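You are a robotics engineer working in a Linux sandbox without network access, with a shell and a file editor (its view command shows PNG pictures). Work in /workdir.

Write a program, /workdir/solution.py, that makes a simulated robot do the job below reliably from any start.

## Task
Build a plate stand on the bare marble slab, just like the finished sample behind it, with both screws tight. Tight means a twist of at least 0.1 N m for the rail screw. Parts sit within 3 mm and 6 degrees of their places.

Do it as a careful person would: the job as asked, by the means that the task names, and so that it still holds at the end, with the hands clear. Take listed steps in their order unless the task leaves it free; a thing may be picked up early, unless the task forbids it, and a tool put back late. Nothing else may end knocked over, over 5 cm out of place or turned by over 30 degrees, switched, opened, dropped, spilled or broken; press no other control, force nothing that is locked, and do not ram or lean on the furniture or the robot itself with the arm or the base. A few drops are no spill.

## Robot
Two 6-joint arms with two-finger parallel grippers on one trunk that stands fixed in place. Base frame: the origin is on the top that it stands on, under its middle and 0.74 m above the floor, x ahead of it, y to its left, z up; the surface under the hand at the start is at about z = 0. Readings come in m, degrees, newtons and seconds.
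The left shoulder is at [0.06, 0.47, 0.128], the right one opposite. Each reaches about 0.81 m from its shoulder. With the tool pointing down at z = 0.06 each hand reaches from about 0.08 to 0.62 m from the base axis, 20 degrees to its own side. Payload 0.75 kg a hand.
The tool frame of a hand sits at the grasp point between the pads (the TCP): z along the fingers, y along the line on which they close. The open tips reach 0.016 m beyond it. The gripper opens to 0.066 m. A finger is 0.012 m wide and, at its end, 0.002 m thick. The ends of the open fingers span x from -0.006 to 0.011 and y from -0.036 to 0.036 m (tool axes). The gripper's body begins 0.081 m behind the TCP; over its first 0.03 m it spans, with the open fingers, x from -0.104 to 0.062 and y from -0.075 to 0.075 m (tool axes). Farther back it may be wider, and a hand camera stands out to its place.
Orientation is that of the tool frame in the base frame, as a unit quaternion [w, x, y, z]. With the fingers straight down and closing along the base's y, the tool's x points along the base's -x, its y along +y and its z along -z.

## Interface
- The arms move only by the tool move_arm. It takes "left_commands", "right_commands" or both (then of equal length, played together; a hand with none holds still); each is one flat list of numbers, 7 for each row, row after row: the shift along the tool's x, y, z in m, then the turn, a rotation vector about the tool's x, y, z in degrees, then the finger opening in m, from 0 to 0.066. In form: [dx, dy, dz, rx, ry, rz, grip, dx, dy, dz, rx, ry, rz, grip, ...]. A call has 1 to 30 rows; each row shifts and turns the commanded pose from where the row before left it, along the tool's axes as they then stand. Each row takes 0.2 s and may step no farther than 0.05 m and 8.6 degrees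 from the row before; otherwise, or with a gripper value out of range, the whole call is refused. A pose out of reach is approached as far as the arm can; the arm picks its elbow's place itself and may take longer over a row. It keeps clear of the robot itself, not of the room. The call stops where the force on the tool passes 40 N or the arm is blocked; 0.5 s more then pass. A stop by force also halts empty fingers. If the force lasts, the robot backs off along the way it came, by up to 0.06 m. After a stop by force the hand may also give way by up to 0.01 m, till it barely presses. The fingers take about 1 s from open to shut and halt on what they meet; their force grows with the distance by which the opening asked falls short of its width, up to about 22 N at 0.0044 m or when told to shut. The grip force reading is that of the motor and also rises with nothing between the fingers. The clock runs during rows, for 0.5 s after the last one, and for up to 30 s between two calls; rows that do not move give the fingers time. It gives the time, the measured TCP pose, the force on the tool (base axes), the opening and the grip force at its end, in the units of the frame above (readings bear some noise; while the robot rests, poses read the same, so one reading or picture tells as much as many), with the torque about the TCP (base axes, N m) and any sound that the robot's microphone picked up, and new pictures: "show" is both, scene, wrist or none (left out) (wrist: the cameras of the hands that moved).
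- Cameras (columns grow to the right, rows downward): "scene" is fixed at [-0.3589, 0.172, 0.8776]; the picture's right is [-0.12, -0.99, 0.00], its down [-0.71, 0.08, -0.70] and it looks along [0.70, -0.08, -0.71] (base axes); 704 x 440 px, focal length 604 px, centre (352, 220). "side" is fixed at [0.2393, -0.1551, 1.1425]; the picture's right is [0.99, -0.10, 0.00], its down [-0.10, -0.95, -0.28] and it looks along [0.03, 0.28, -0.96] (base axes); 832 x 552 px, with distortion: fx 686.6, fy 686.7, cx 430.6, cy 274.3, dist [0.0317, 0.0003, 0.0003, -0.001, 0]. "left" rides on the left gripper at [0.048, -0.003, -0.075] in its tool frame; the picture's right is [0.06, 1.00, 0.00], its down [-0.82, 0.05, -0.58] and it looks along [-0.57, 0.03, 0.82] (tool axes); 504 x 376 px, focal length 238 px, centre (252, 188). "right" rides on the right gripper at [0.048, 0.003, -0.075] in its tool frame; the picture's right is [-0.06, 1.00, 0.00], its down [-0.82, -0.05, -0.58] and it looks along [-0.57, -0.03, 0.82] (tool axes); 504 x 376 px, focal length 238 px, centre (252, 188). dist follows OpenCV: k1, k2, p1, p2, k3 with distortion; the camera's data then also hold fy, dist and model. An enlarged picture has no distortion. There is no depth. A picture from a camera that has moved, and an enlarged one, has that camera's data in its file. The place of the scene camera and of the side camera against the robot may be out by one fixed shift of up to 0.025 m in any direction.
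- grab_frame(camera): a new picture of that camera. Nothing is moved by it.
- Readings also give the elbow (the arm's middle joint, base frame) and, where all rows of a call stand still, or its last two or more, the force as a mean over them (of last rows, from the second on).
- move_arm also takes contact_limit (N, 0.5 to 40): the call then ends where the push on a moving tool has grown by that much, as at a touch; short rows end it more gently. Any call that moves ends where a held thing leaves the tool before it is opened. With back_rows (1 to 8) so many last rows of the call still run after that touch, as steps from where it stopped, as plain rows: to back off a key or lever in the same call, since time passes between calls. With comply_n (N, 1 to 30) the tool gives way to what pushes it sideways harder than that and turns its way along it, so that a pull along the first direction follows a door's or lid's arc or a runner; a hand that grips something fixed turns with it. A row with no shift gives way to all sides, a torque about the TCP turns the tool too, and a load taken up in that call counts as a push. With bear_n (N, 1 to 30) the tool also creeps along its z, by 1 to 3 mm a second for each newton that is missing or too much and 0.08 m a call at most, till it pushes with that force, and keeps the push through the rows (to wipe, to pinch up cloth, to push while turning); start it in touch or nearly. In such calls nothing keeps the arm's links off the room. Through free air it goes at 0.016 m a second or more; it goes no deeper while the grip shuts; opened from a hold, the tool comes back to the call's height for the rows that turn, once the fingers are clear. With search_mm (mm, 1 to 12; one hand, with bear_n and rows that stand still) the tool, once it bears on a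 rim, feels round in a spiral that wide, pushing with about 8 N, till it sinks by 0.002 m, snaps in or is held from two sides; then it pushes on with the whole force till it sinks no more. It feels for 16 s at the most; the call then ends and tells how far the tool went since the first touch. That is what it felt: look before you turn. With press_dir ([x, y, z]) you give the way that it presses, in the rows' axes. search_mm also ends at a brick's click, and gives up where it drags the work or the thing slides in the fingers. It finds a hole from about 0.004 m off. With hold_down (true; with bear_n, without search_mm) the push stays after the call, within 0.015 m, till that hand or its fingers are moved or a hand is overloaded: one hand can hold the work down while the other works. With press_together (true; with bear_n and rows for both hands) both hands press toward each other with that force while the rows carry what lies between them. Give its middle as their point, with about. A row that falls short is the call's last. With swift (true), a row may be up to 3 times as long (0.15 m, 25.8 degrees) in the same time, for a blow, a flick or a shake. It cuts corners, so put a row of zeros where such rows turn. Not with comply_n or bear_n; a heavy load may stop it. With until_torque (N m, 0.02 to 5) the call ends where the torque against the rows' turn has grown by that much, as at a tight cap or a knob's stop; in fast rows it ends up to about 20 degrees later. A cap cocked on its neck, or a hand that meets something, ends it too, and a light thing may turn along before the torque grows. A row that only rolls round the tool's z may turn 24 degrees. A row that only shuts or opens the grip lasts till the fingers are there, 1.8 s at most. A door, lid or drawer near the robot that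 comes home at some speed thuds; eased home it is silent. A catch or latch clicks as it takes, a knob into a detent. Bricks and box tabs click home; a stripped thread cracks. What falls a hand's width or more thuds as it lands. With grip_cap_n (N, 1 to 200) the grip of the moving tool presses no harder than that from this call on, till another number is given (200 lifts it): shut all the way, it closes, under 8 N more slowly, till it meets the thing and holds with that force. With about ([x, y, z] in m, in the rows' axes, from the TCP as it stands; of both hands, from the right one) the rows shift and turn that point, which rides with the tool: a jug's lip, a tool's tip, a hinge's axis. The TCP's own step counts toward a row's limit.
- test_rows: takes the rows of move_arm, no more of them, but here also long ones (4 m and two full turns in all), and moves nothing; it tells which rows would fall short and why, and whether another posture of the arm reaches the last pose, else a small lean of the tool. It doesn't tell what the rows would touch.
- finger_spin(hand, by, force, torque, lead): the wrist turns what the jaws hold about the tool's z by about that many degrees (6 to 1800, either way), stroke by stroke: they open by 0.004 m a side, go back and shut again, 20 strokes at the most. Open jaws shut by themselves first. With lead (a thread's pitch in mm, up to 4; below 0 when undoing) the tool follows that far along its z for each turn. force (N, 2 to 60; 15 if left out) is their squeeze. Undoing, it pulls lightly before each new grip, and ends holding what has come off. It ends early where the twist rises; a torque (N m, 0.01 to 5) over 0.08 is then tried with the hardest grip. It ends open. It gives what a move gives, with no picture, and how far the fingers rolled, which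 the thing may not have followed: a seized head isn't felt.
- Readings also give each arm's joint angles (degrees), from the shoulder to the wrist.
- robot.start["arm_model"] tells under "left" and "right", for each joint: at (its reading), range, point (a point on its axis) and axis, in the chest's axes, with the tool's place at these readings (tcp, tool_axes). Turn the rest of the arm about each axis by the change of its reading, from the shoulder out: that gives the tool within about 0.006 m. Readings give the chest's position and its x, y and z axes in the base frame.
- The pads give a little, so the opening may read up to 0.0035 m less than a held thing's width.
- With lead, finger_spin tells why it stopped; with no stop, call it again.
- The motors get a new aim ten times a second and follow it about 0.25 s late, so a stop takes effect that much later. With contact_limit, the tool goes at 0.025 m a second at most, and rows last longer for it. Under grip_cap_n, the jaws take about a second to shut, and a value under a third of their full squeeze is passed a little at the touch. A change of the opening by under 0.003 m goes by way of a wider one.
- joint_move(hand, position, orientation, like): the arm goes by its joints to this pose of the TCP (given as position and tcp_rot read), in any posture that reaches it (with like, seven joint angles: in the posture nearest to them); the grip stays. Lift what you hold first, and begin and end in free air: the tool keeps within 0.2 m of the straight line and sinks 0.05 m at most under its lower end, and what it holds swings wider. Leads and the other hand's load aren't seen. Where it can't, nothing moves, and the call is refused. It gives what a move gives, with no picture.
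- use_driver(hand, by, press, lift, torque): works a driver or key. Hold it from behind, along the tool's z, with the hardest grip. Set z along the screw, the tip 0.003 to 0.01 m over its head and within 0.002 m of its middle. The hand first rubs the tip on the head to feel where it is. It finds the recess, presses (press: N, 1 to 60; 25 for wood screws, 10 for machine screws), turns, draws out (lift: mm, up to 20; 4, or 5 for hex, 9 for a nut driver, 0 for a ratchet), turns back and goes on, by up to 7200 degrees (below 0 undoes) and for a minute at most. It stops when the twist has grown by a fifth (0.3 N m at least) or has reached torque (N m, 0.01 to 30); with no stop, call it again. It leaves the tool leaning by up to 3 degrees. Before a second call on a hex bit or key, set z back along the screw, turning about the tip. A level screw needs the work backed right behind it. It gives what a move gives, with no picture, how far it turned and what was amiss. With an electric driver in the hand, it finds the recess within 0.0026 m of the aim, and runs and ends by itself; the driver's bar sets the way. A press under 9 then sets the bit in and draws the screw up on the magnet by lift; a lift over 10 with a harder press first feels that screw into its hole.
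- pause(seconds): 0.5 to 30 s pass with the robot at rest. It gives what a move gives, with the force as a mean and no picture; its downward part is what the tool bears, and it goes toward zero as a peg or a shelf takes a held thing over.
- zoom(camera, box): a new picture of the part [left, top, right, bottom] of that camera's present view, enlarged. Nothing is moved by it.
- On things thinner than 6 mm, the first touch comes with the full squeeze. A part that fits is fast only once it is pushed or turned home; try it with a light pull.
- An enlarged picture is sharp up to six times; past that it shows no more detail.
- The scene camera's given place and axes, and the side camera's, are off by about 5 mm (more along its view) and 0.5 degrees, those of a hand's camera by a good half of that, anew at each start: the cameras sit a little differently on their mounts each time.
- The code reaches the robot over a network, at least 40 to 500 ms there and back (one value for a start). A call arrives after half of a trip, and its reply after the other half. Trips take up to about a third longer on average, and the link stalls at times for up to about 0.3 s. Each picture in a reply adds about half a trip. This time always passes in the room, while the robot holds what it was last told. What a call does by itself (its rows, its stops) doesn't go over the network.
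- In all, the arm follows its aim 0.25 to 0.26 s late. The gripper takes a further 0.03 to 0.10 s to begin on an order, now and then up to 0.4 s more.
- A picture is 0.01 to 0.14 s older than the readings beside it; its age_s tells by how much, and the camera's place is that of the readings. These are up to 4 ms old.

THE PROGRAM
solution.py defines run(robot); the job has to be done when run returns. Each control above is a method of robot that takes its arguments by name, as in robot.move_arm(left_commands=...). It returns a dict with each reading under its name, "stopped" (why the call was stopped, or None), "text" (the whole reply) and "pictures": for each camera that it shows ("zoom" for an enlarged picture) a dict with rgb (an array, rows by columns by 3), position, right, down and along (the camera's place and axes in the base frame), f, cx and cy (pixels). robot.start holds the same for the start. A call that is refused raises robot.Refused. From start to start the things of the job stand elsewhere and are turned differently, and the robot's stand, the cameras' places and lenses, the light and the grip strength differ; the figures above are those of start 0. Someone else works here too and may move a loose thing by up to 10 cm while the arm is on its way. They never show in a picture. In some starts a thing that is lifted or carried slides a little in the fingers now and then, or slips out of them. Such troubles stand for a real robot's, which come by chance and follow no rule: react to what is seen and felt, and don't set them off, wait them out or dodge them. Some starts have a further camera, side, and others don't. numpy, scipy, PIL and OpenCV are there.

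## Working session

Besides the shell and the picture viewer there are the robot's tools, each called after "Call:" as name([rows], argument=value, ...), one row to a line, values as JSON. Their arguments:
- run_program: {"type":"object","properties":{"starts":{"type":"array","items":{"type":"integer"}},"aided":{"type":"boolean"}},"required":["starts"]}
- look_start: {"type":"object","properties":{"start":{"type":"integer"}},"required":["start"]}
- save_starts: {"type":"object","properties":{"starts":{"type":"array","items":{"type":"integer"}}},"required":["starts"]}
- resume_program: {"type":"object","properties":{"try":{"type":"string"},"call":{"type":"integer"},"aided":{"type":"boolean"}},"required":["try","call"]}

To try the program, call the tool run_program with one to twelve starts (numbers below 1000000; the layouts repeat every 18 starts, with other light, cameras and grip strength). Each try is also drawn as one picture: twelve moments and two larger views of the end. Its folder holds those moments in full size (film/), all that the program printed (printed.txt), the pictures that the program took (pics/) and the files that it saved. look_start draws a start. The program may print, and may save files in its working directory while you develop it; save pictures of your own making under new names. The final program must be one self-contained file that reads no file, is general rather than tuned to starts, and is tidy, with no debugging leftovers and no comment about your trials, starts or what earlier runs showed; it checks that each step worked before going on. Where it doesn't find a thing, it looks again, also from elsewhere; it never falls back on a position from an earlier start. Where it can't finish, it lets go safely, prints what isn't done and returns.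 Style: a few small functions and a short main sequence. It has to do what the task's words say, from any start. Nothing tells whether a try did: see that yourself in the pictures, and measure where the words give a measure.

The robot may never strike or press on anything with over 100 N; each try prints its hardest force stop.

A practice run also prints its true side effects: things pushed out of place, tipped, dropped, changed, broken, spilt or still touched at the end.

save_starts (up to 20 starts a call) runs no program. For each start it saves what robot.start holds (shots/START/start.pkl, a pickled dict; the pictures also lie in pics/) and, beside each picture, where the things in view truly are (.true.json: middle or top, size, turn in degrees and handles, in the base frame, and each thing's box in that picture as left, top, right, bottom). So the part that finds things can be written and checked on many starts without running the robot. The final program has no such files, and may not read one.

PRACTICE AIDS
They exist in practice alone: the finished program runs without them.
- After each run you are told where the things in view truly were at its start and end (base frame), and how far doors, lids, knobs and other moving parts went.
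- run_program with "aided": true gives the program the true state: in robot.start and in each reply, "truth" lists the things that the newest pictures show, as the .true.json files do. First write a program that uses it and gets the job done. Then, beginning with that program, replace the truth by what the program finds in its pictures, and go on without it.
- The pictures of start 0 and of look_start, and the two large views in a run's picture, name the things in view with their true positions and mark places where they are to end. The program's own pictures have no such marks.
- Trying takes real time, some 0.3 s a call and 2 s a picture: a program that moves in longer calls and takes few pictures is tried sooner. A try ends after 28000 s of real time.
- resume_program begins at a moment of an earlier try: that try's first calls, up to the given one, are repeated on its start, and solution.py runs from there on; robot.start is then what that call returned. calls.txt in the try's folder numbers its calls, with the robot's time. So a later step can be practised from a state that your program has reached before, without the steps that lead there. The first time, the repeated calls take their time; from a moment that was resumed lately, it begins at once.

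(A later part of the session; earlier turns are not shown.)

```bash
cd /workdir; ls runs/002_start0 runs/002_start0/pics; cat runs/002_start0/calls.txt | cut -c1-200 | head -40; grep -v "^\[{" runs/002_start0/printed.txt | grep -v "^right\|^chest" | cut -c1-300 | head -150
```

```text
runs/002_start0:
calls.txt
film
film.png
pics
printed.txt
solution.py

runs/002_start0/pics:
000_left.json
000_left.png
000_right.json
000_right.png
000_scene.json
000_scene.png
000_side.json
000_side.png
001_zoom.json
001_zoom.png
002_zoom.json
002_zoom.png
003_zoom.json
003_zoom.png
004_zoom.json
004_zoom.png
005_zoom.json
005_zoom.png
006_zoom.json
006_zoom.png
007_zoom.json
007_zoom.png
009_left.json
009_left.png
011_left.json
011_left.png
013_left.json
013_left.png
016_left.json
016_left.png
018_left.json
018_left.png
020_left.json
020_left.png
023_left.json
023_left.png
025_left.json
025_left.png
027_left.json
027_left.png
030_left.json
030_left.png
031_zoom.json
031_zoom.png
032_zoom.json
032_zoom.png
033_zoom.json
033_zoom.png
1 0.1 s zoom
2 0.4 s zoom
3 0.6 s zoom
4 0.8 s zoom
5 1.1 s zoom
6 1.3 s zoom
7 1.5 s zoom
8 1.7 s test_rows
9 3.0 s move_arm
10 3.2 s test_rows
11 4.6 s move_arm
12 4.8 s test_rows
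13 6.3 s move_arm
14 6.5 s test_rows
15 8.3 s move_arm
16 8.6 s test_rows
17 9.8 s move_arm
18 10.0 s test_rows
19 11.5 s move_arm
20 11.7 s test_rows
21 13.3 s move_arm
22 13.6 s test_rows
23 15.6 s move_arm
24 15.9 s test_rows
25 18.1 s move_arm
26 18.3 s test_rows
27 19.7 s move_arm
28 19.9 s zoom
29 20.1 s zoom
30 20.3 s zoom
2.63 times; it has an f, cx and cy of its own {'position': array([ 0.2393, -0.1551,  1.1425]), 'right': array([ 0.9946, -0.1036,  0.    ]), 'down': array([-0.0993, -0.9537, -0.2839]), 'along': array([ 0.0294,  0.2823, -0.9589]), 'f': 1804.2, 'cx': -210.4, 'cy': 168.7, 'age_s': 0.026, 'rgb': (550, 83
6.89 times; it has an f, cx and cy of its own {'position': array([ 0.2393, -0.1551,  1.1425]), 'right': array([ 0.9946, -0.1036,  0.    ]), 'down': array([-0.0993, -0.9537, -0.2839]), 'along': array([ 0.0294,  0.2823, -0.9589]), 'f': 4732.9, 'cx': -1160.3, 'cy': 373.4, 'age_s': 0.052, 'rgb': (550, 8
2.63 times; it has an f, cx and cy of its own {'position': array([ 0.2393, -0.1551,  1.1425]), 'right': array([ 0.9946, -0.1036,  0.    ]), 'down': array([-0.0993, -0.9537, -0.2839]), 'along': array([ 0.0294,  0.2823, -0.9589]), 'f': 1804.9, 'cx': 273.0, 'cy': 11.3, 'age_s': 0.024, 'rgb': (550, 832,
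7.89 times; it has an f, cx and cy of its own {'position': array([ 0.2393, -0.1551,  1.1425]), 'right': array([ 0.9946, -0.1036,  0.    ]), 'down': array([-0.0993, -0.9537, -0.2839]), 'along': array([ 0.0294,  0.2823, -0.9589]), 'f': 5414.6, 'cx': -91.6, 'cy': 1136.1, 'age_s': 0.033, 'rgb': (550, 83
3.68 times; it has an f, cx and cy of its own {'position': array([ 0.2393, -0.1551,  1.1425]), 'right': array([ 0.9946, -0.1036,  0.    ]), 'down': array([-0.0993, -0.9537, -0.2839]), 'along': array([ 0.0294,  0.2823, -0.9589]), 'f': 2524.0, 'cx': 528.3, 'cy': 566.2, 'age_s': 0.025, 'rgb': (550, 832
every row is in reach
(0.33, 0.3, 0.2) 0 0 err [-1.4 -0.1  3. ] [-0.11 -0.34  0.11]
clock: 3.0
left_position: [0.3286, 0.2999, 0.203]
left_tcp_rot: [0.003, -0.001, 1.0, -0.001]
left_ft_force: [0.0, 0.1, 1.9]
left_wrist_torque: [0.17, 0.16, -0.01]
left_opening: 0.0659
left_gripper_force: 0.2
left_joint angles: [32.4, -7.7, 0.0, 103.6, -0.1, 83.9, 32.5]
left_elbow: [0.076, 0.46, 0.433]
left joints allow a turn about the tool's z of: [200.0, -140.0]
every row is in reach
(0.33, 0.3, 0.2) 0 -25 err [ 0.1 -0.3 -0.5] [ 0.42 -0.51 -0.21]
clock: 4.6
left_position: [0.3301, 0.2997, 0.1995]
left_tcp_rot: [-0.212, 0.001, 0.977, 0.004]
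left_ft_force: [-6.3, 2.1, -2.6]
left_wrist_torque: [0.0, -0.18, 0.03]
left_opening: 0.0659
left_gripper_force: 0.1
left_joint angles: [25.9, 6.8, 0.0, 90.4, 10.5, 105.0, 26.5]
left_elbow: [0.1451, 0.429, 0.4188]
left joints allow a turn about the tool's z of: [200.0, -140.0]
every row is in reach
(0.4, 0.31, 0.1) 0 0 err [ 1.4 -2.7  7.2] [-0.34 -0.11 -0.46]
clock: 6.3
left_position: [0.4014, 0.3073, 0.1072]
left_tcp_rot: [0.001, 0.004, 1.0, -0.003]
left_ft_force: [1.2, -0.7, 3.6]
left_wrist_torque: [-0.01, 0.13, 0.02]
left_opening: 0.0659
left_gripper_force: 0.1
left_joint angles: [25.4, 7.6, 0.0, 104.1, 0.3, 68.2, 24.8]
left_elbow: [0.149, 0.4281, 0.418]
left joints allow a turn about the tool's z of: [200.0, -150.0]
every row is in reach
(0.33, 0.15, 0.2) -45 0 err [ 0.   0.1 -0.1] [ 0.36 -0.03  0.23]
clock: 8.3
left_position: [0.33, 0.1501, 0.1999]
left_tcp_rot: [-0.001, 0.381, 0.925, 0.003]
left_ft_force: [-5.6, 5.0, -3.4]
left_wrist_torque: [-0.1, -0.14, 0.01]
left_opening: 0.0659
left_gripper_force: 0.0
left_joint angles: [50.0, 11.9, 0.0, 80.0, -0.3, 88.5, 5.2]
left_elbow: [0.137, 0.3778, 0.4089]
left joints allow a turn about the tool's z of: [180.0, -170.0]
every row is in reach
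(0.35, 0.1, 0.1) -45 0 err [0.9 1.6 0. ] [0.9  0.37 0.08]
clock: 9.8
left_position: [0.3509, 0.1016, 0.1]
left_tcp_rot: [-0.006, 0.382, 0.924, 0.006]
left_ft_force: [-5.0, 6.0, -0.9]
left_wrist_torque: [0.17, 0.11, -0.02]
left_opening: 0.0659
left_gripper_force: 0.0
left_joint angles: [51.8, 25.3, 0.0, 79.0, -0.3, 76.7, 6.9]
left_elbow: [0.1729, 0.3271, 0.3739]
left joints allow a turn about the tool's z of: [180.0, -160.0]
every row is in reach
(0.35, -0.04, 0.12) -60 20 err [-1.   4.7 -7.5] [1.15 0.2  0.08]
clock: 11.5
left_position: [0.349, -0.0353, 0.1125]
left_tcp_rot: [0.144, 0.493, 0.854, -0.079]
left_ft_force: [-4.4, 7.8, -0.5]
left_wrist_torque: [0.22, 0.04, -0.01]
left_opening: 0.0659
left_gripper_force: 0.0
left_joint angles: [60.5, 34.8, 0.0, 62.7, -0.7, 63.6, 0.6]
left_elbow: [0.1681, 0.279, 0.3399]
left joints allow a turn about the tool's z of: [170.0, -170.0]
every row is in reach
(0.35, 0.1, 0.2) -45 10 err [  0.8  -4.2 -10.8] [ 0.73  0.13 -0.17]
clock: 13.3
left_position: [0.3508, 0.0958, 0.1892]
left_tcp_rot: [0.077, 0.383, 0.92, -0.028]
left_ft_force: [5.5, -7.5, 1.0]
left_wrist_torque: [-0.2, -0.04, 0.0]
left_opening: 0.0659
left_gripper_force: 0.0
left_joint angles: [52.9, 16.5, 0.0, 75.9, -1.7, 78.4, 7.8]
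left_elbow: [0.146, 0.3569, 0.3988]
left joints allow a turn about the tool's z of: [180.0, -160.0]
every row is in reach
(0.57, 0.16, 0.2) -30 30 err [-1.3  1.  -1. ] [0.58 0.59 0.23]
clock: 15.6
left_position: [0.5687, 0.161, 0.199]
left_tcp_rot: [0.244, 0.249, 0.935, -0.063]
left_ft_force: [-9.5, 5.7, -2.6]
left_wrist_torque: [0.13, 0.12, 0.03]
left_opening: 0.0659
left_gripper_force: 0.1
left_joint angles: [31.6, 29.1, 0.0, 58.5, -1.2, 63.3, 2.0]
left_elbow: [0.2291, 0.366, 0.3612]
left joints allow a turn about the tool's z of: [170.0, -170.0]
every row is in reach
(0.3, 0.25, 0.2) -45 0 err [ 4.4 -3.9 -1. ] [ 0.49 -0.33 -0.03]
clock: 18.1
left_position: [0.3044, 0.2461, 0.199]
left_tcp_rot: [0.001, 0.383, 0.924, 0.005]
left_ft_force: [4.7, -3.6, 1.1]
left_wrist_torque: [-0.16, -0.14, -0.01]
left_opening: 0.0659
left_gripper_force: 0.0
left_joint angles: [42.9, -4.9, 0.0, 101.3, -0.6, 83.7, -2.2]
left_elbow: [0.0849, 0.4469, 0.4322]
left joints allow a turn about the tool's z of: [170.0, -170.0]
every row is in reach
(0.27, 0.22, 0.13) -45 0 err [ 0.8 -1.6  5.5] [ 0.14 -0.55 -0.03]
clock: 19.7
left_position: [0.2708, 0.2184, 0.1355]
left_tcp_rot: [0.004, 0.383, 0.924, 0.003]
left_ft_force: [-1.0, 0.3, 2.9]
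left_wrist_torque: [0.15, 0.04, 0.02]
left_opening: 0.0659
left_gripper_force: 0.1
left_joint angles: [50.4, -3.2, 0.0, 111.7, -0.6, 71.2, 5.5]
left_elbow: [0.0871, 0.4372, 0.4308]
left joints allow a turn about the tool's z of: [180.0, -170.0]
2.98 times; it has an f, cx and cy of its own {'position': array([0.2346, 0.2504, 0.2111]), 'right': array([0.6638, 0.7479, 0.0064]), 'down': array([ 0.6071, -0.5438,  0.5794]), 'along': array([ 0.4368, -0.3807, -0.815 ]), 'f': 711.5, 'cx': 252.0, 'cy': 262.6, 'age_s': 0.032, 'rgb': (376, 504, 3)}
1.00 times; it has an f, cx and cy of its own {'position': array([0.2346, 0.2504, 0.211 ]), 'right': array([0.6637, 0.7479, 0.0062]), 'down': array([ 0.6073, -0.5437,  0.5793]), 'along': array([ 0.4366, -0.3807, -0.8151]), 'f': 238.4, 'cx': 252.0, 'cy': 188.0, 'age_s': 0.028, 'rgb': (376, 504, 3)}
1.25 times; it has an f, cx and cy of its own {'position': array([0.2346, 0.2504, 0.211 ]), 'right': array([0.6637, 0.7479, 0.0062]), 'down': array([ 0.6073, -0.5438,  0.5792]), 'along': array([ 0.4365, -0.3806, -0.8151]), 'f': 298.8, 'cx': 254.5, 'cy': 235.6, 'age_s': 0.047, 'rgb': (376, 504, 3)}
dict_keys(['stopped', 'text', '1.25 times; it has an f, cx and cy of its own', 'truth', 'pictures'])
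```

```bash
cd /workdir; cat > tmp/mont.py <<'E'
#!/usr/bin/env python3
import sys,numpy as np,cv2,os
out=sys.argv[1]; cols=int(sys.argv[2]); w=int(sys.argv[3]); fs=sys.argv[4:]
ims=[]
for f in fs:
    im=cv2.imread(f); h=int(round(w*im.shape[0]/im.shape[1]))
    im=cv2.resize(im,(w,h),interpolation=cv2.INTER_AREA if w<im.shape[1] else cv2.INTER_CUBIC)
    cv2.putText(im,os.path.basename(f)[:-4],(4,14),0,0.5,(0,0,255),1)
    ims.append(im)
H=max(i.shape[0] for i in ims)
ims=[np.pad(i,((0,H-i.shape[0]),(0,0),(0,0))) for i in ims]
while len(ims)%cols: ims.append(np.zeros_like(ims[0]))
cv2.imwrite(out,np.vstack([np.hstack(ims[i:i+cols]) for i in range(0,len(ims),cols)]))
E
P=runs/002_start0/pics; python3 tmp/mont.py tmp/a.png 2 832 $P/001_zoom.png $P/002_zoom.png $P/003_zoom.png $P/004_zoom.png $P/006_zoom.png $P/007_zoom.png;  python3 tmp/mont.py tmp/b.png 3 504 $P/0{09,11,13,16,18,20,23,25,27,30}_left.png $P/031_zoom.png $P/033_zoom.png
```

```text
(no output)
```

View /workdir/tmp/a.png

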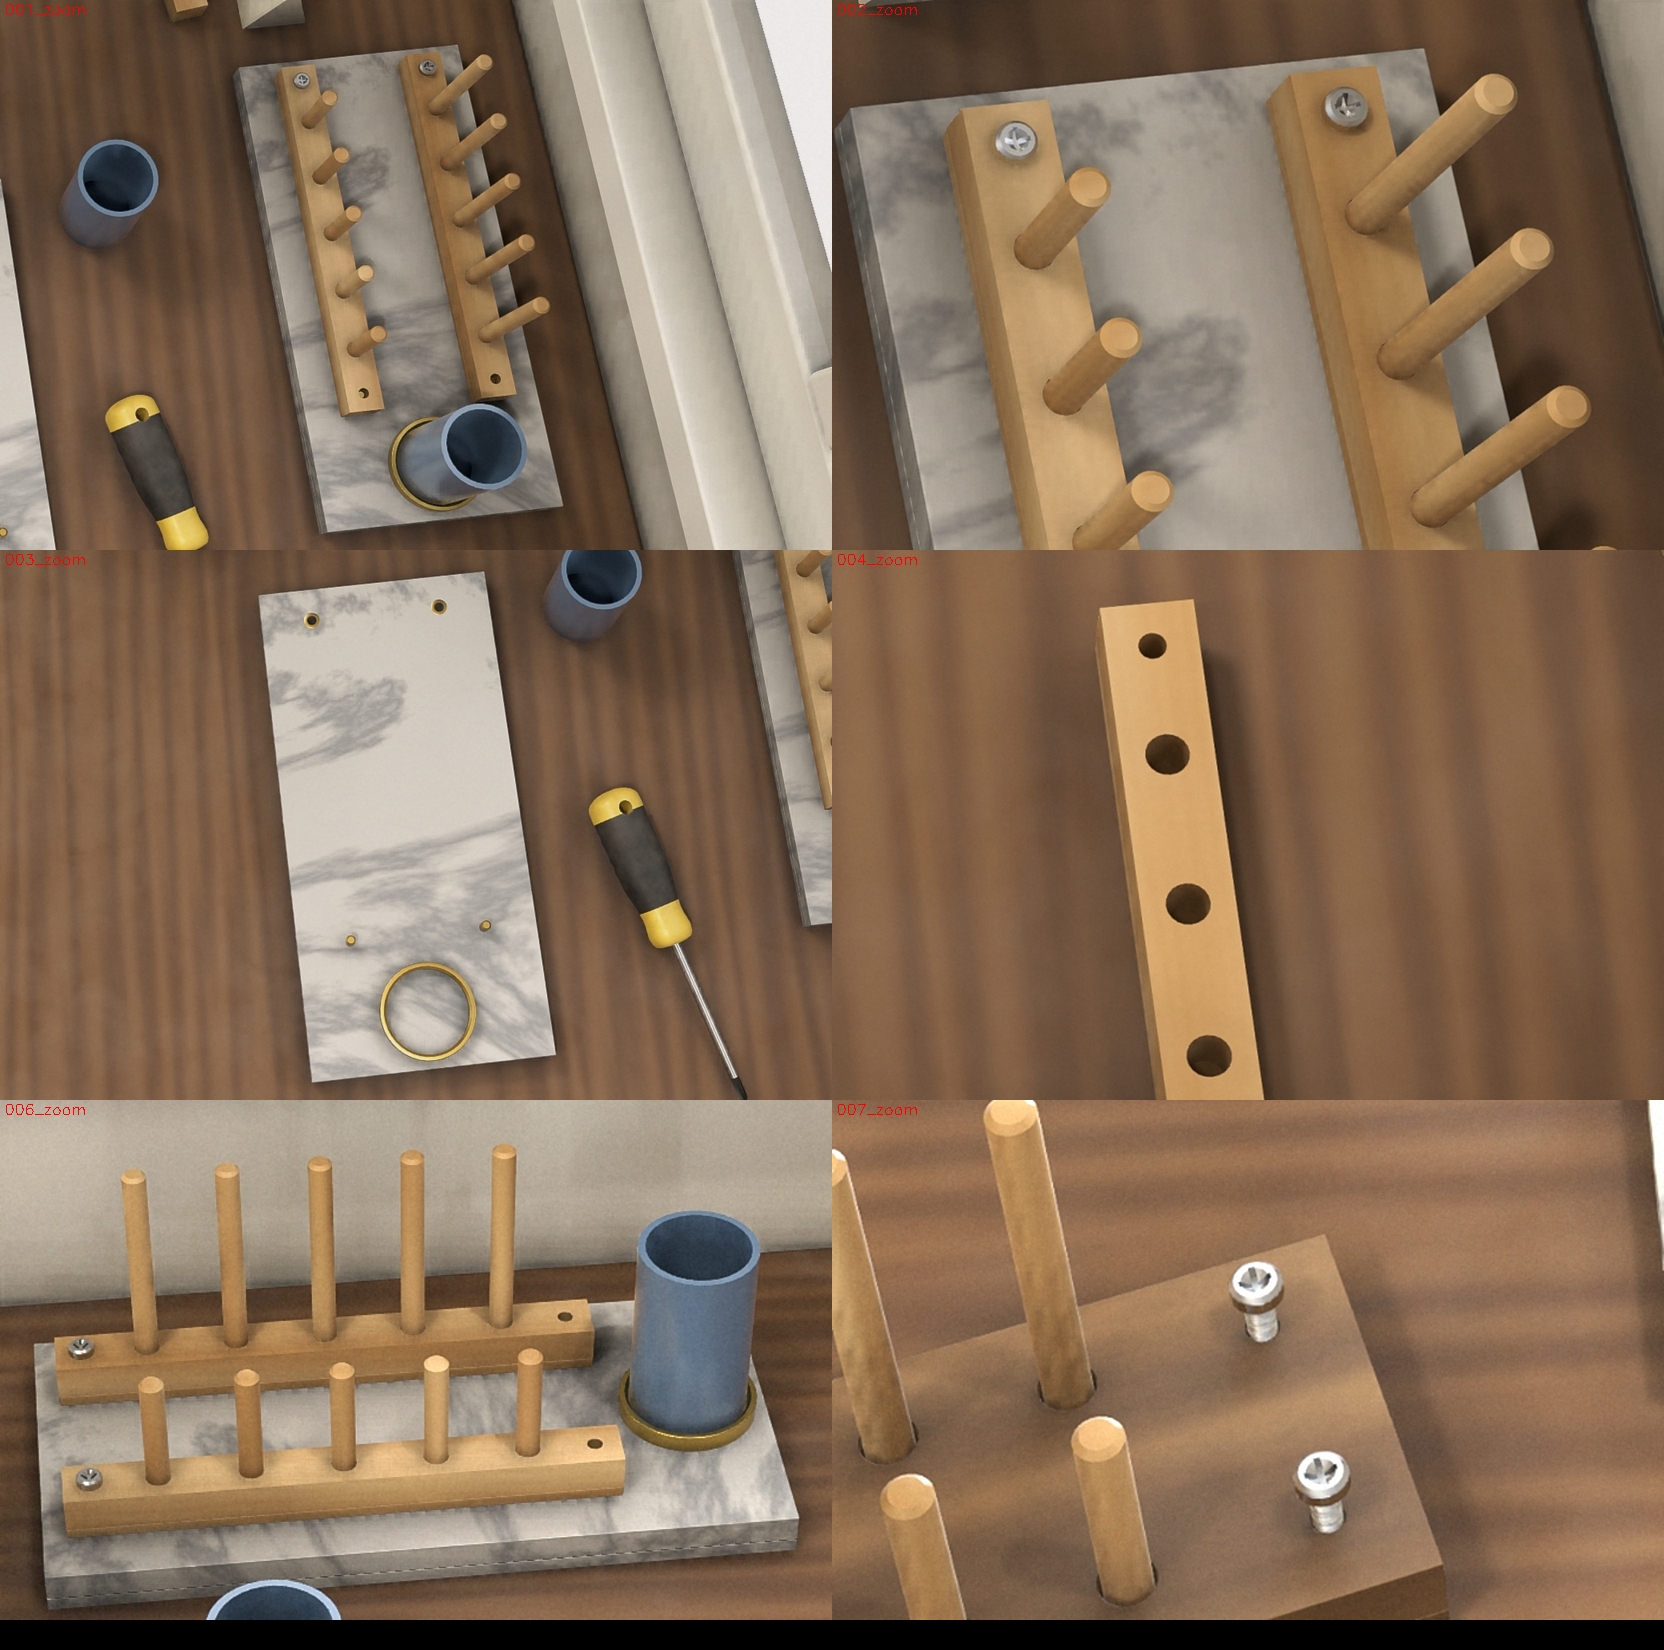

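View /workdir/tmp/b.png

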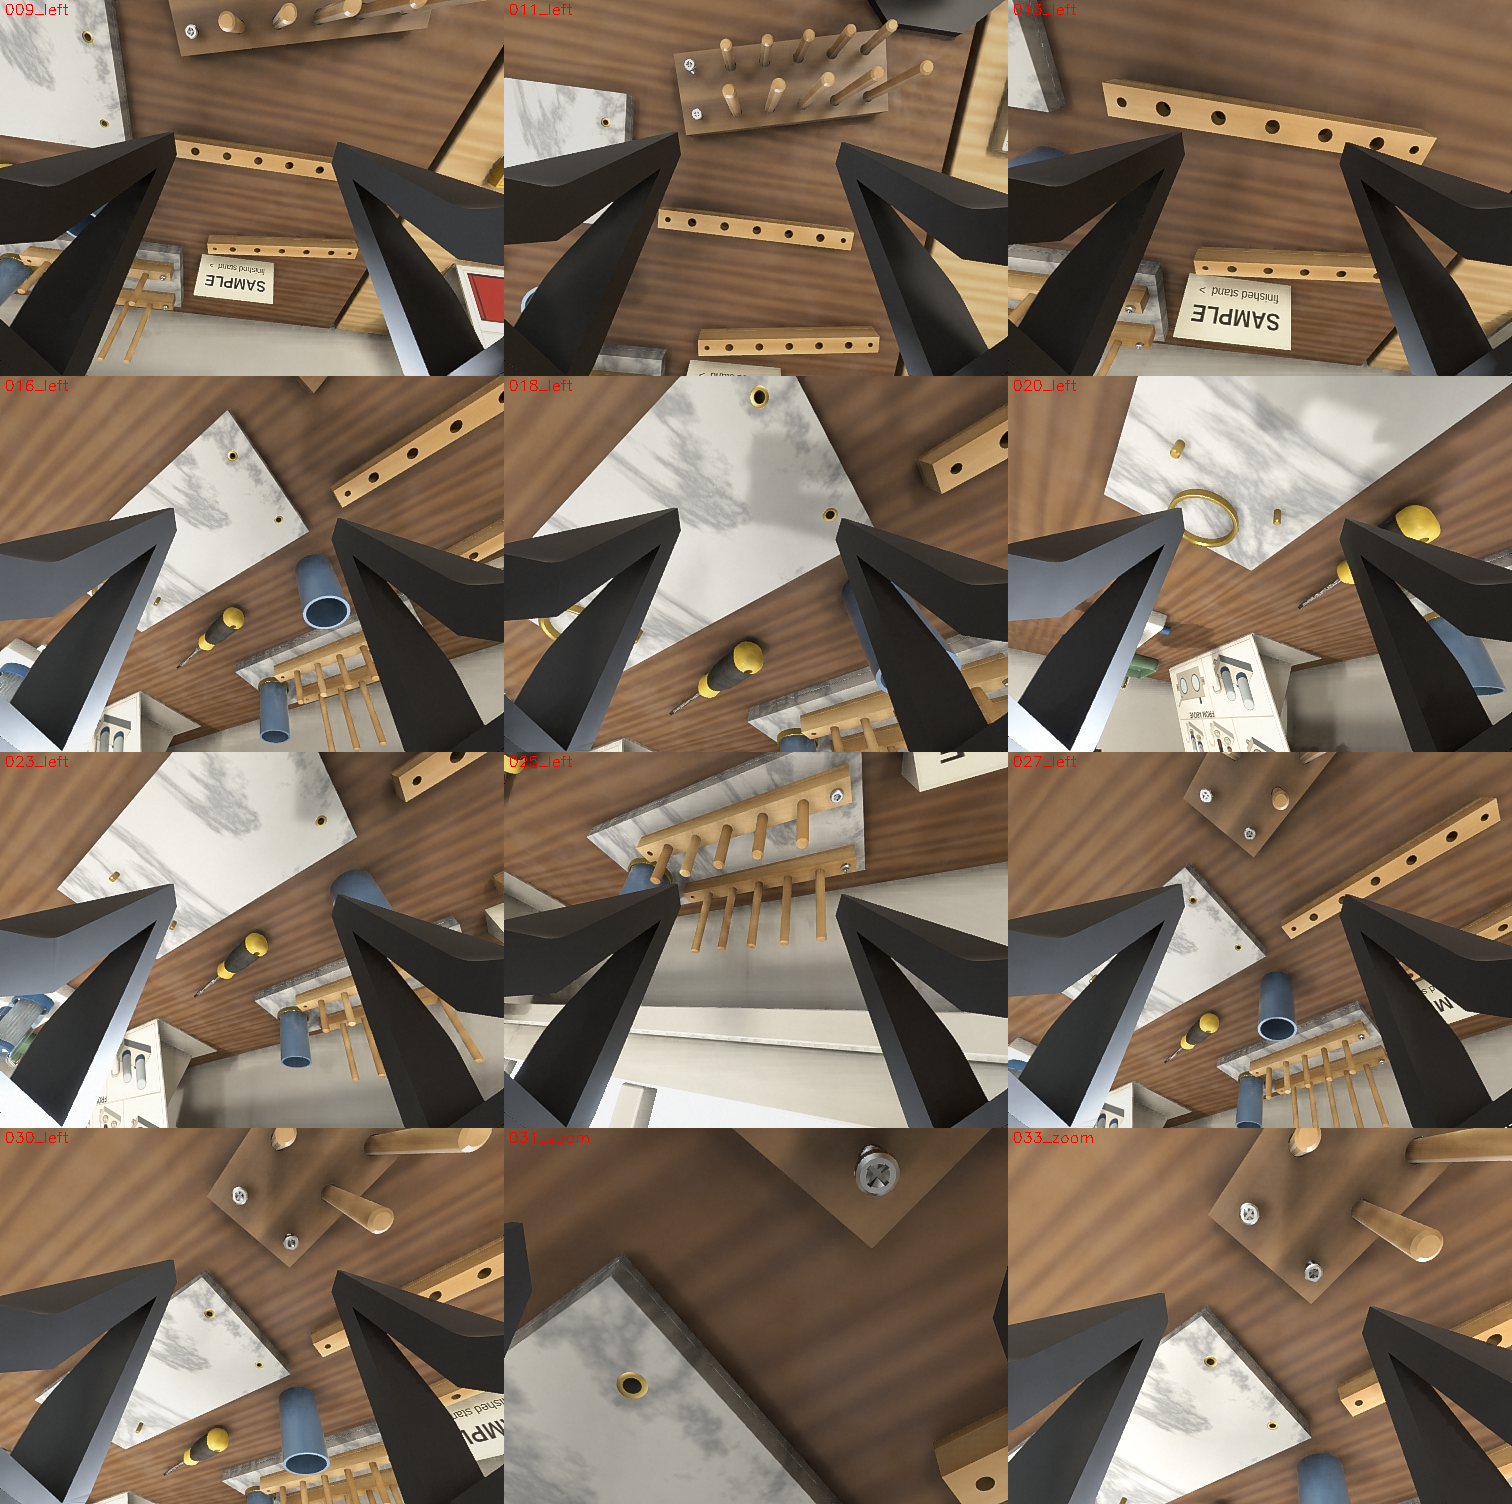

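```bash
cd /workdir; cat > solution.py <<'E'
import numpy as np, pickle
from scipy.spatial.transform import Rotation as Rot
def pose(r,h):
    q=r[h+'_tcp_rot']; return np.array(r[h+'_position']),Rot.from_quat([q[1],q[2],q[3],q[0]]).as_matrix()
def rows(p0,R0,p1,R1,g,step=0.04):
    rv=Rot.from_matrix(R0.T@R1).as_rotvec()
    n=int(max(1,np.ceil(np.linalg.norm(p1-p0)/step),np.ceil(np.degrees(np.linalg.norm(rv))/8)))
    out=[];R=R0
    for i in range(n):
        out+=list(R.T@(p1-p0)/n)+list(np.degrees(rv)/n)+[g]
        R=R@Rot.from_rotvec(rv/n).as_matrix()
    return [float(x) for x in out]
def ori(yaw,pitch,roll=0):
    return Rot.from_euler('z',yaw,degrees=True).as_matrix()@Rot.from_euler('y',-pitch,degrees=True).as_matrix()@Rot.from_euler('x',roll,degrees=True).as_matrix()@np.diag([-1.,1,-1])
def run(robot):
    r=robot.start
    log=[]
    p,R=pose(r,'left')
    def go(p1,R1,g=0.066,show='none',tag='',**k):
        nonlocal p,R
        p1=np.array(p1,float)
        r=robot.move_arm(left_commands=rows(p,R,p1,R1,g),show=show,**k)
        p,R=p1,R1
        log.append((tag,p,R,r))
        pm,Rm=pose(r,'left')
        print(tag,np.round(p*1000,1),'err',np.round((pm-p)*1000,1),np.round(Rot.from_matrix(Rm@R.T).as_rotvec(degrees=True),2),r['left_joint angles'],r['left_ft_force'],r['clock'])
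        return r
    R0=ori(-50,0)
    P=np.array([0.33,0.1,0.12])
    go(P+[0,0,0.12],R0); go(P,R0)
    for i in range(3):
        r=robot.pause(seconds=1); print(r['left_position'],r['left_tcp_rot'],r['left_ft_force'])
    for ax in range(3):
        for d in [2]*8+[-2]*16+[2]*8:
            q=p.copy(); q[ax]+=d/1000
            go(q,R0,tag='step%d'%ax)
    rng=np.random.default_rng(0)
    for i in range(30):
        yaw=rng.uniform(-110,-10); pit=rng.uniform(-30,15); roll=rng.uniform(-10,10)
        Rr=ori(yaw,pit,roll)
        tgt=np.array([0.35,0.05,0.02])+rng.uniform(-1,1,3)*[0.03,0.05,0]
        d=rng.uniform(0.22,0.34)
        cam=tgt-d*Rr@np.array([-0.3,0,0.95])
        pp=cam-Rr@np.array([0.048,0,-0.075])
        pp[2]=max(pp[2],0.13)
        go(pp,Rr,show='wrist',tag='view')
    pickle.dump((robot.start,log),open('log.pkl','wb'))
E
```

```text
(no output)
```

Call:
run_program(starts=[0,5])

```text
start 0: the program ran to its end; ended at 147 s after 131 calls; force stops 0; side effects: none; picture: runs/003_start0/film.png
truly, at the start (base frame, m): beech rail middle [0.41, 0.314, 0.01], turned 90.0 degrees; short peg middle [0.198, 0.403, 0.039], turned 104.0 degrees; short peg middle [0.207, 0.368, 0.039], turned 104.0 degrees; short peg middle [0.216, 0.333, 0.039], turned 104.0 degrees; short peg middle [0.224, 0.298, 0.039], turned 104.0 degrees; short peg middle [0.233, 0.264, 0.039], turned 104.0 degrees; beech rail middle [0.556, 0.374, 0.01], turned -83.0 degrees; long peg middle [0.245, 0.415, 0.059], turned 104.0 degrees; long peg middle [0.254, 0.38, 0.059], turned 104.0 degrees; long peg middle [0.262, 0.345, 0.059], turned 104.0 degrees; long peg middle [0.271, 0.31, 0.059], turned 104.0 degrees; long peg middle [0.28, 0.275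, 0.059], turned 104.0 degrees; cutlery beaker middle [0.487, 0.129, 0.043], turned -62.0 degrees; rail screw middle [0.243, 0.225, 0.022], turned 104.0 degrees; rail screw middle [0.289, 0.236, 0.022], turned 104.0 degrees; filter bowl middle [0.36, -0.428, 0.08], turned -90.0 degrees
truly, at the end (base frame, m): beech rail middle [0.41, 0.314, 0.01], turned 90.0 degrees; short peg middle [0.198, 0.403, 0.039], turned 104.0 degrees; short peg middle [0.207, 0.368, 0.039], turned 104.0 degrees; short peg middle [0.216, 0.333, 0.039], turned 104.0 degrees; short peg middle [0.224, 0.298, 0.039], turned 104.0 degrees; short peg middle [0.233, 0.264, 0.039], turned 104.0 degrees; beech rail middle [0.556, 0.374, 0.01], turned -83.0 degrees; long peg middle [0.245, 0.415, 0.059], turned 104.0 degrees; long peg middle [0.254, 0.38, 0.059], turned 104.0 degrees; long peg middle [0.262, 0.345, 0.059], turned 104.0 degrees; long peg middle [0.271, 0.31, 0.059], turned 104.0 degrees; long peg middle [0.28, 0.275, 0.059], turned 104.0 degrees; cutlery beaker middle [0.487, 0.129, 0.043], turned -62.0 degrees; rail screw middle [0.243, 0.225, 0.022], turned 104.0 degrees; rail screw middle [0.289, 0.236, 0.022], turned 104.0 degrees; filter bowl middle [0.36, -0.428, 0.08], turned -90.0 degrees
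111.0
view [336.1  64.6 256. ] err [-18.2  77.3   6.1] [-12.31  -3.75  -3.07] [50.8, 0.7, 0.0, 84.2, 2.2, 79.1, -20.3] [-4.6, 4.4, -4.2] 113.3
view [442.7  48.9 257.7] err [-55.5  79.6  12.7] [-20.63 -14.05 -21.57] [43.6, 38.6, 0.0, 23.2, 7.6, 125.4, 8.7] [-7.6, 6.7, -6.0] 115.2
view [290.1  98.3 179.7] err [ -6.2  91.9 -41.3] [-20.3  -13.59 -21.29] [47.0, -14.0, 0.0, 128.4, 13.1, 36.3, -3.8] [4.7, -4.7, 0.3] 117.2
view [308.2  57.6 156.9] err [-24.1  84.7 -21.5] [-20.87 -14.1  -20.97] [59.8, -0.9, 0.0, 111.5, -10.5, 52.1, -10.9] [-2.8, 6.0, -1.3] 119.2
view [393.   33.5 243.3] err [-55.6  90.8   4.1] [-20.59 -14.05 -21.96] [52.6, 21.2, 0.0, 57.3, -3.2, 105.8, -9.4] [-5.2, 6.2, -5.0] 120.7
view [378.4  41.1 183. ] err [-40.1  70.   -3. ] [-19.9  -13.21 -21.54] [55.9, 8.0, 0.0, 91.1, -9.4, 64.6, -63.9] [5.2, -8.2, 1.4] 123.2
view [377.6  74.7 247.1] err [-36.6  92.3 -17.1] [-20.37 -13.52 -21.58] [38.9, 9.2, 0.0, 79.7, 17.4, 90.4, -5.9] [-3.0, 0.4, -3.1] 126.2
view [386.1  48.3 197.5] err [-39.2  74.3   3.4] [-20.75 -13.77 -21.05] [49.8, 12.8, 0.0, 78.8, 1.6, 80.9, -25.5] [-2.1, 2.3, 0.3] 127.9
view [308.2  40.4 158.8] err [-29.7  81.3 -18.2] [-20.13 -13.01 -21.63] [60.0, -1.1, 0.0, 111.4, -5.9, 47.4, -12.2] [3.6, -6.2, 0.5] 129.3
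view [309.4  15.4 231.1] err [-52.7 115.6 -17.2] [-20.29 -13.75 -21.91] [60.7, -1.6, 0.0, 95.4, -1.8, 74.2, 11.0] [-2.1, 4.5, -3.7] 130.9
view [295.8 119.3 194.3] err [ -3.7  89.3 -48.7] [-20.31 -13.75 -21.83] [45.4, -16.9, 0.0, 129.8, 8.8, 36.2, -63.6] [4.6, -4.7, 0.7] 133.2
view [324.6  31.2 253.8] err [-52.6 119.8 -18. ] [-20.83 -14.   -21.5 ] [61.5, -9.7, 0.0, 102.7, -10.8, 65.4, -22.9] [-2.3, 4.8, -3.1] 134.6
view [365.2  51.1 258.3] err [-48.6 104.8 -11.6] [-20.54 -13.78 -22.03] [44.6, -1.7, 0.0, 90.8, 13.0, 75.5, -2.3] [-4.8, 4.0, -3.1] 136.7
view [339.4  65.2 180.1] err [-26.2  78.7 -17.8] [-20.63 -13.15 -21.52] [53.7, -2.4, 0.0, 108.7, -4.1, 50.9, 6.9] [3.1, -5.3, 1.0] 138.0
view [319.2  79.6 217.3] err [-25.2  96.5 -32. ] [-20.16 -13.38 -21.73] [48.2, -12.4, 0.0, 116.2, 8.2, 49.6, -73.1] [3.4, -4.8, -0.7] 140.6
view [372.2 -20.9 219.6] err [-69.3  99.3  14.1] [-20.38 -14.12 -21.68] [59.4, 18.0, 0.0, 64.8, -2.9, 93.3, -14.4] [-5.0, 7.1, -3.5] 142.7
view [342.   99.6 223.5] err [-20.4  88.4 -31.1] [-20.29 -12.95 -21.6 ] [39.0, -12.8, 0.0, 117.6, 22.2, 46.3, -103.2] [6.0, -4.7, 1.0] 145.2
view [370.2  36.7 241.3] err [-50.9  98.2  -5.2] [-20.66 -13.58 -21.67] [51.2, -2.9, 0.0, 95.1, 2.5, 64.3, -61.0] [-3.1, 3.9, -3.1] 146.5

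start 5: the program ran to its end; ended at 137 s after 131 calls; force stops 0; side effects: none; picture: runs/003_start5/film.png
truly, at the start (base frame, m): beech rail middle [0.361, 0.354, 0.01], turned -94.0 degrees; short peg middle [0.179, 0.393, 0.039], turned 91.0 degrees; short peg middle [0.179, 0.357, 0.039], turned 91.0 degrees; short peg middle [0.18, 0.321, 0.039], turned 91.0 degrees; short peg middle [0.18, 0.285, 0.039], turned 91.0 degrees; short peg middle [0.181, 0.249, 0.039], turned 91.0 degrees; beech rail middle [0.505, 0.309, 0.01], turned -71.0 degrees; long peg middle [0.227, 0.393, 0.059], turned 91.0 degrees; long peg middle [0.227, 0.357, 0.059], turned 91.0 degrees; long peg middle [0.228, 0.321, 0.059], turned 91.0 degrees; long peg middle [0.228, 0.285, 0.059], turned 91.0 degrees; long peg middle [0.229, 0.249, 0.059], turned 91.0 degrees; cutlery beaker middle [0.491, 0.115, 0.043], turned -62.0 degrees; rail screw middle [0.181, 0.209, 0.022], turned 91.0 degrees; rail screw middle [0.229, 0.209, 0.022], turned 91.0 degrees; filter bowl middle [0.36, -0.428, 0.08], turned -90.0 degrees
truly, at the end (base frame, m): beech rail middle [0.361, 0.354, 0.01], turned -94.0 degrees; short peg middle [0.179, 0.393, 0.039], turned 91.0 degrees; short peg middle [0.179, 0.357, 0.039], turned 91.0 degrees; short peg middle [0.18, 0.321, 0.039], turned 91.0 degrees; short peg middle [0.18, 0.285, 0.039], turned 91.0 degrees; short peg middle [0.181, 0.249, 0.039], turned 91.0 degrees; beech rail middle [0.505, 0.309, 0.01], turned -71.0 degrees; long peg middle [0.227, 0.393, 0.059], turned 91.0 degrees; long peg middle [0.227, 0.357, 0.059], turned 91.0 degrees; long peg middle [0.228, 0.321, 0.059], turned 91.0 degrees; long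 peg middle [0.228, 0.285, 0.059], turned 91.0 degrees; long peg middle [0.229, 0.249, 0.059], turned 91.0 degrees; cutlery beaker middle [0.491, 0.115, 0.043], turned -62.0 degrees; rail screw middle [0.181, 0.209, 0.022], turned 91.0 degrees; rail screw middle [0.229, 0.209, 0.022], turned 91.0 degrees; filter bowl middle [0.36, -0.428, 0.08], turned -90.0 degrees
102.8
view [336.1  64.6 256. ] err [-20.7  77.4   6.5] [-12.1   -3.87  -3.15] [51.2, 0.5, 0.0, 84.4, 2.0, 79.2, -20.0] [-3.3, 5.2, -4.3] 105.2
view [442.7  48.9 257.7] err [-58.9  78.7  12.7] [-20.16 -13.68 -21.28] [44.0, 38.1, 0.0, 24.0, 7.5, 125.3, 9.2] [-8.8, 8.2, -5.2] 107.0
view [290.1  98.3 179.7] err [ -8.2  87.  -38.7] [-19.89 -13.27 -20.85] [48.4, -13.6, 0.0, 127.3, 11.2, 37.2, -0.4] [3.1, -4.4, 0.4] 108.8
view [308.2  57.6 156.9] err [-27.1  83.  -21.1] [-20.51 -13.68 -20.6 ] [60.4, -0.6, 0.0, 110.9, -10.7, 53.1, -10.1] [-2.6, 5.8, -1.0] 110.6
view [393.   33.5 243.3] err [-59.4  89.    2.9] [-20.21 -14.03 -21.42] [53.2, 21.1, 0.0, 57.6, -3.4, 105.8, -8.4] [-5.2, 6.7, -4.2] 112.0
view [378.4  41.1 183. ] err [-41.5  70.6  -4.7] [-19.39 -12.97 -21.14] [56.1, 8.1, 0.0, 91.2, -9.5, 64.9, -63.4] [5.2, -7.3, 0.8] 114.5
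view [377.6  74.7 247.1] err [-38.5  91.1 -18.8] [-20.   -13.24 -21.23] [39.2, 9.2, 0.0, 80.0, 17.3, 90.3, -5.4] [1.0, -1.3, -0.8] 117.4
view [386.1  48.3 197.5] err [-43.7  75.3   2.3] [-20.3  -13.51 -20.65] [50.2, 12.4, 0.0, 79.5, 1.4, 81.1, -24.5] [-3.8, 4.7, -1.5] 119.0
view [308.2  40.4 158.8] err [-29.9  85.8 -18.1] [-19.77 -12.82 -21.22] [59.8, -1.6, 0.0, 111.9, -6.0, 47.9, -12.0] [3.6, -5.9, 0.0] 120.2
view [309.4  15.4 231.1] err [-54.  115.3 -14.4] [-20.08 -13.94 -21.68] [61.1, -1.6, 0.0, 94.9, -2.2, 74.9, 11.7] [-3.4, 5.3, -3.4] 121.7
view [295.8 119.3 194.3] err [ -6.6  89.6 -47.4] [-19.88 -13.51 -20.89] [46.3, -17.3, 0.0, 129.7, 7.1, 37.0, -60.6] [4.5, -4.1, 1.1] 123.9
view [324.6  31.2 253.8] err [-53.  116.1 -17.5] [-20.42 -13.59 -21.37] [61.9, -8.8, 0.0, 101.5, -10.9, 66.3, -22.4] [-2.7, 4.7, -3.1] 125.1
view [365.2  51.1 258.3] err [-51.8 102.9 -12.1] [-20.04 -13.98 -21.3 ] [45.5, -1.9, 0.0, 91.1, 12.1, 75.3, -0.5] [-4.9, 4.3, -3.2] 127.1
view [339.4  65.2 180.1] err [-30.4  78.6 -19.2] [-20.1  -12.93 -21.03] [54.5, -2.5, 0.0, 108.9, -4.8, 51.3, 8.4] [3.8, -6.0, 1.6] 128.3
view [319.2  79.6 217.3] err [-27.8  96.  -32.5] [-20.02 -13.37 -20.9 ] [48.8, -12.6, 0.0, 116.5, 7.4, 49.5, -71.2] [3.8, -6.2, 0.5] 130.8
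view [372.2 -20.9 219.6] err [-71.4  97.8  15.2] [-20.05 -13.79 -21.43] [59.8, 18.4, 0.0, 63.9, -2.8, 94.2, -13.9] [-4.1, 7.4, -3.3] 132.8
view [342.   99.6 223.5] err [-21.5  88.1 -31. ] [-20.08 -13.18 -21.1 ] [39.4, -13.0, 0.0, 117.9, 21.6, 45.9, -102.0] [4.3, -4.3, 0.5] 135.5
view [370.2  36.7 241.3] err [-54.1  98.5  -6.1] [-20.35 -13.76 -21.1 ] [51.9, -3.2, 0.0, 95.6, 1.7, 64.3, -59.8] [-3.2, 4.7, -3.1] 136.7
```

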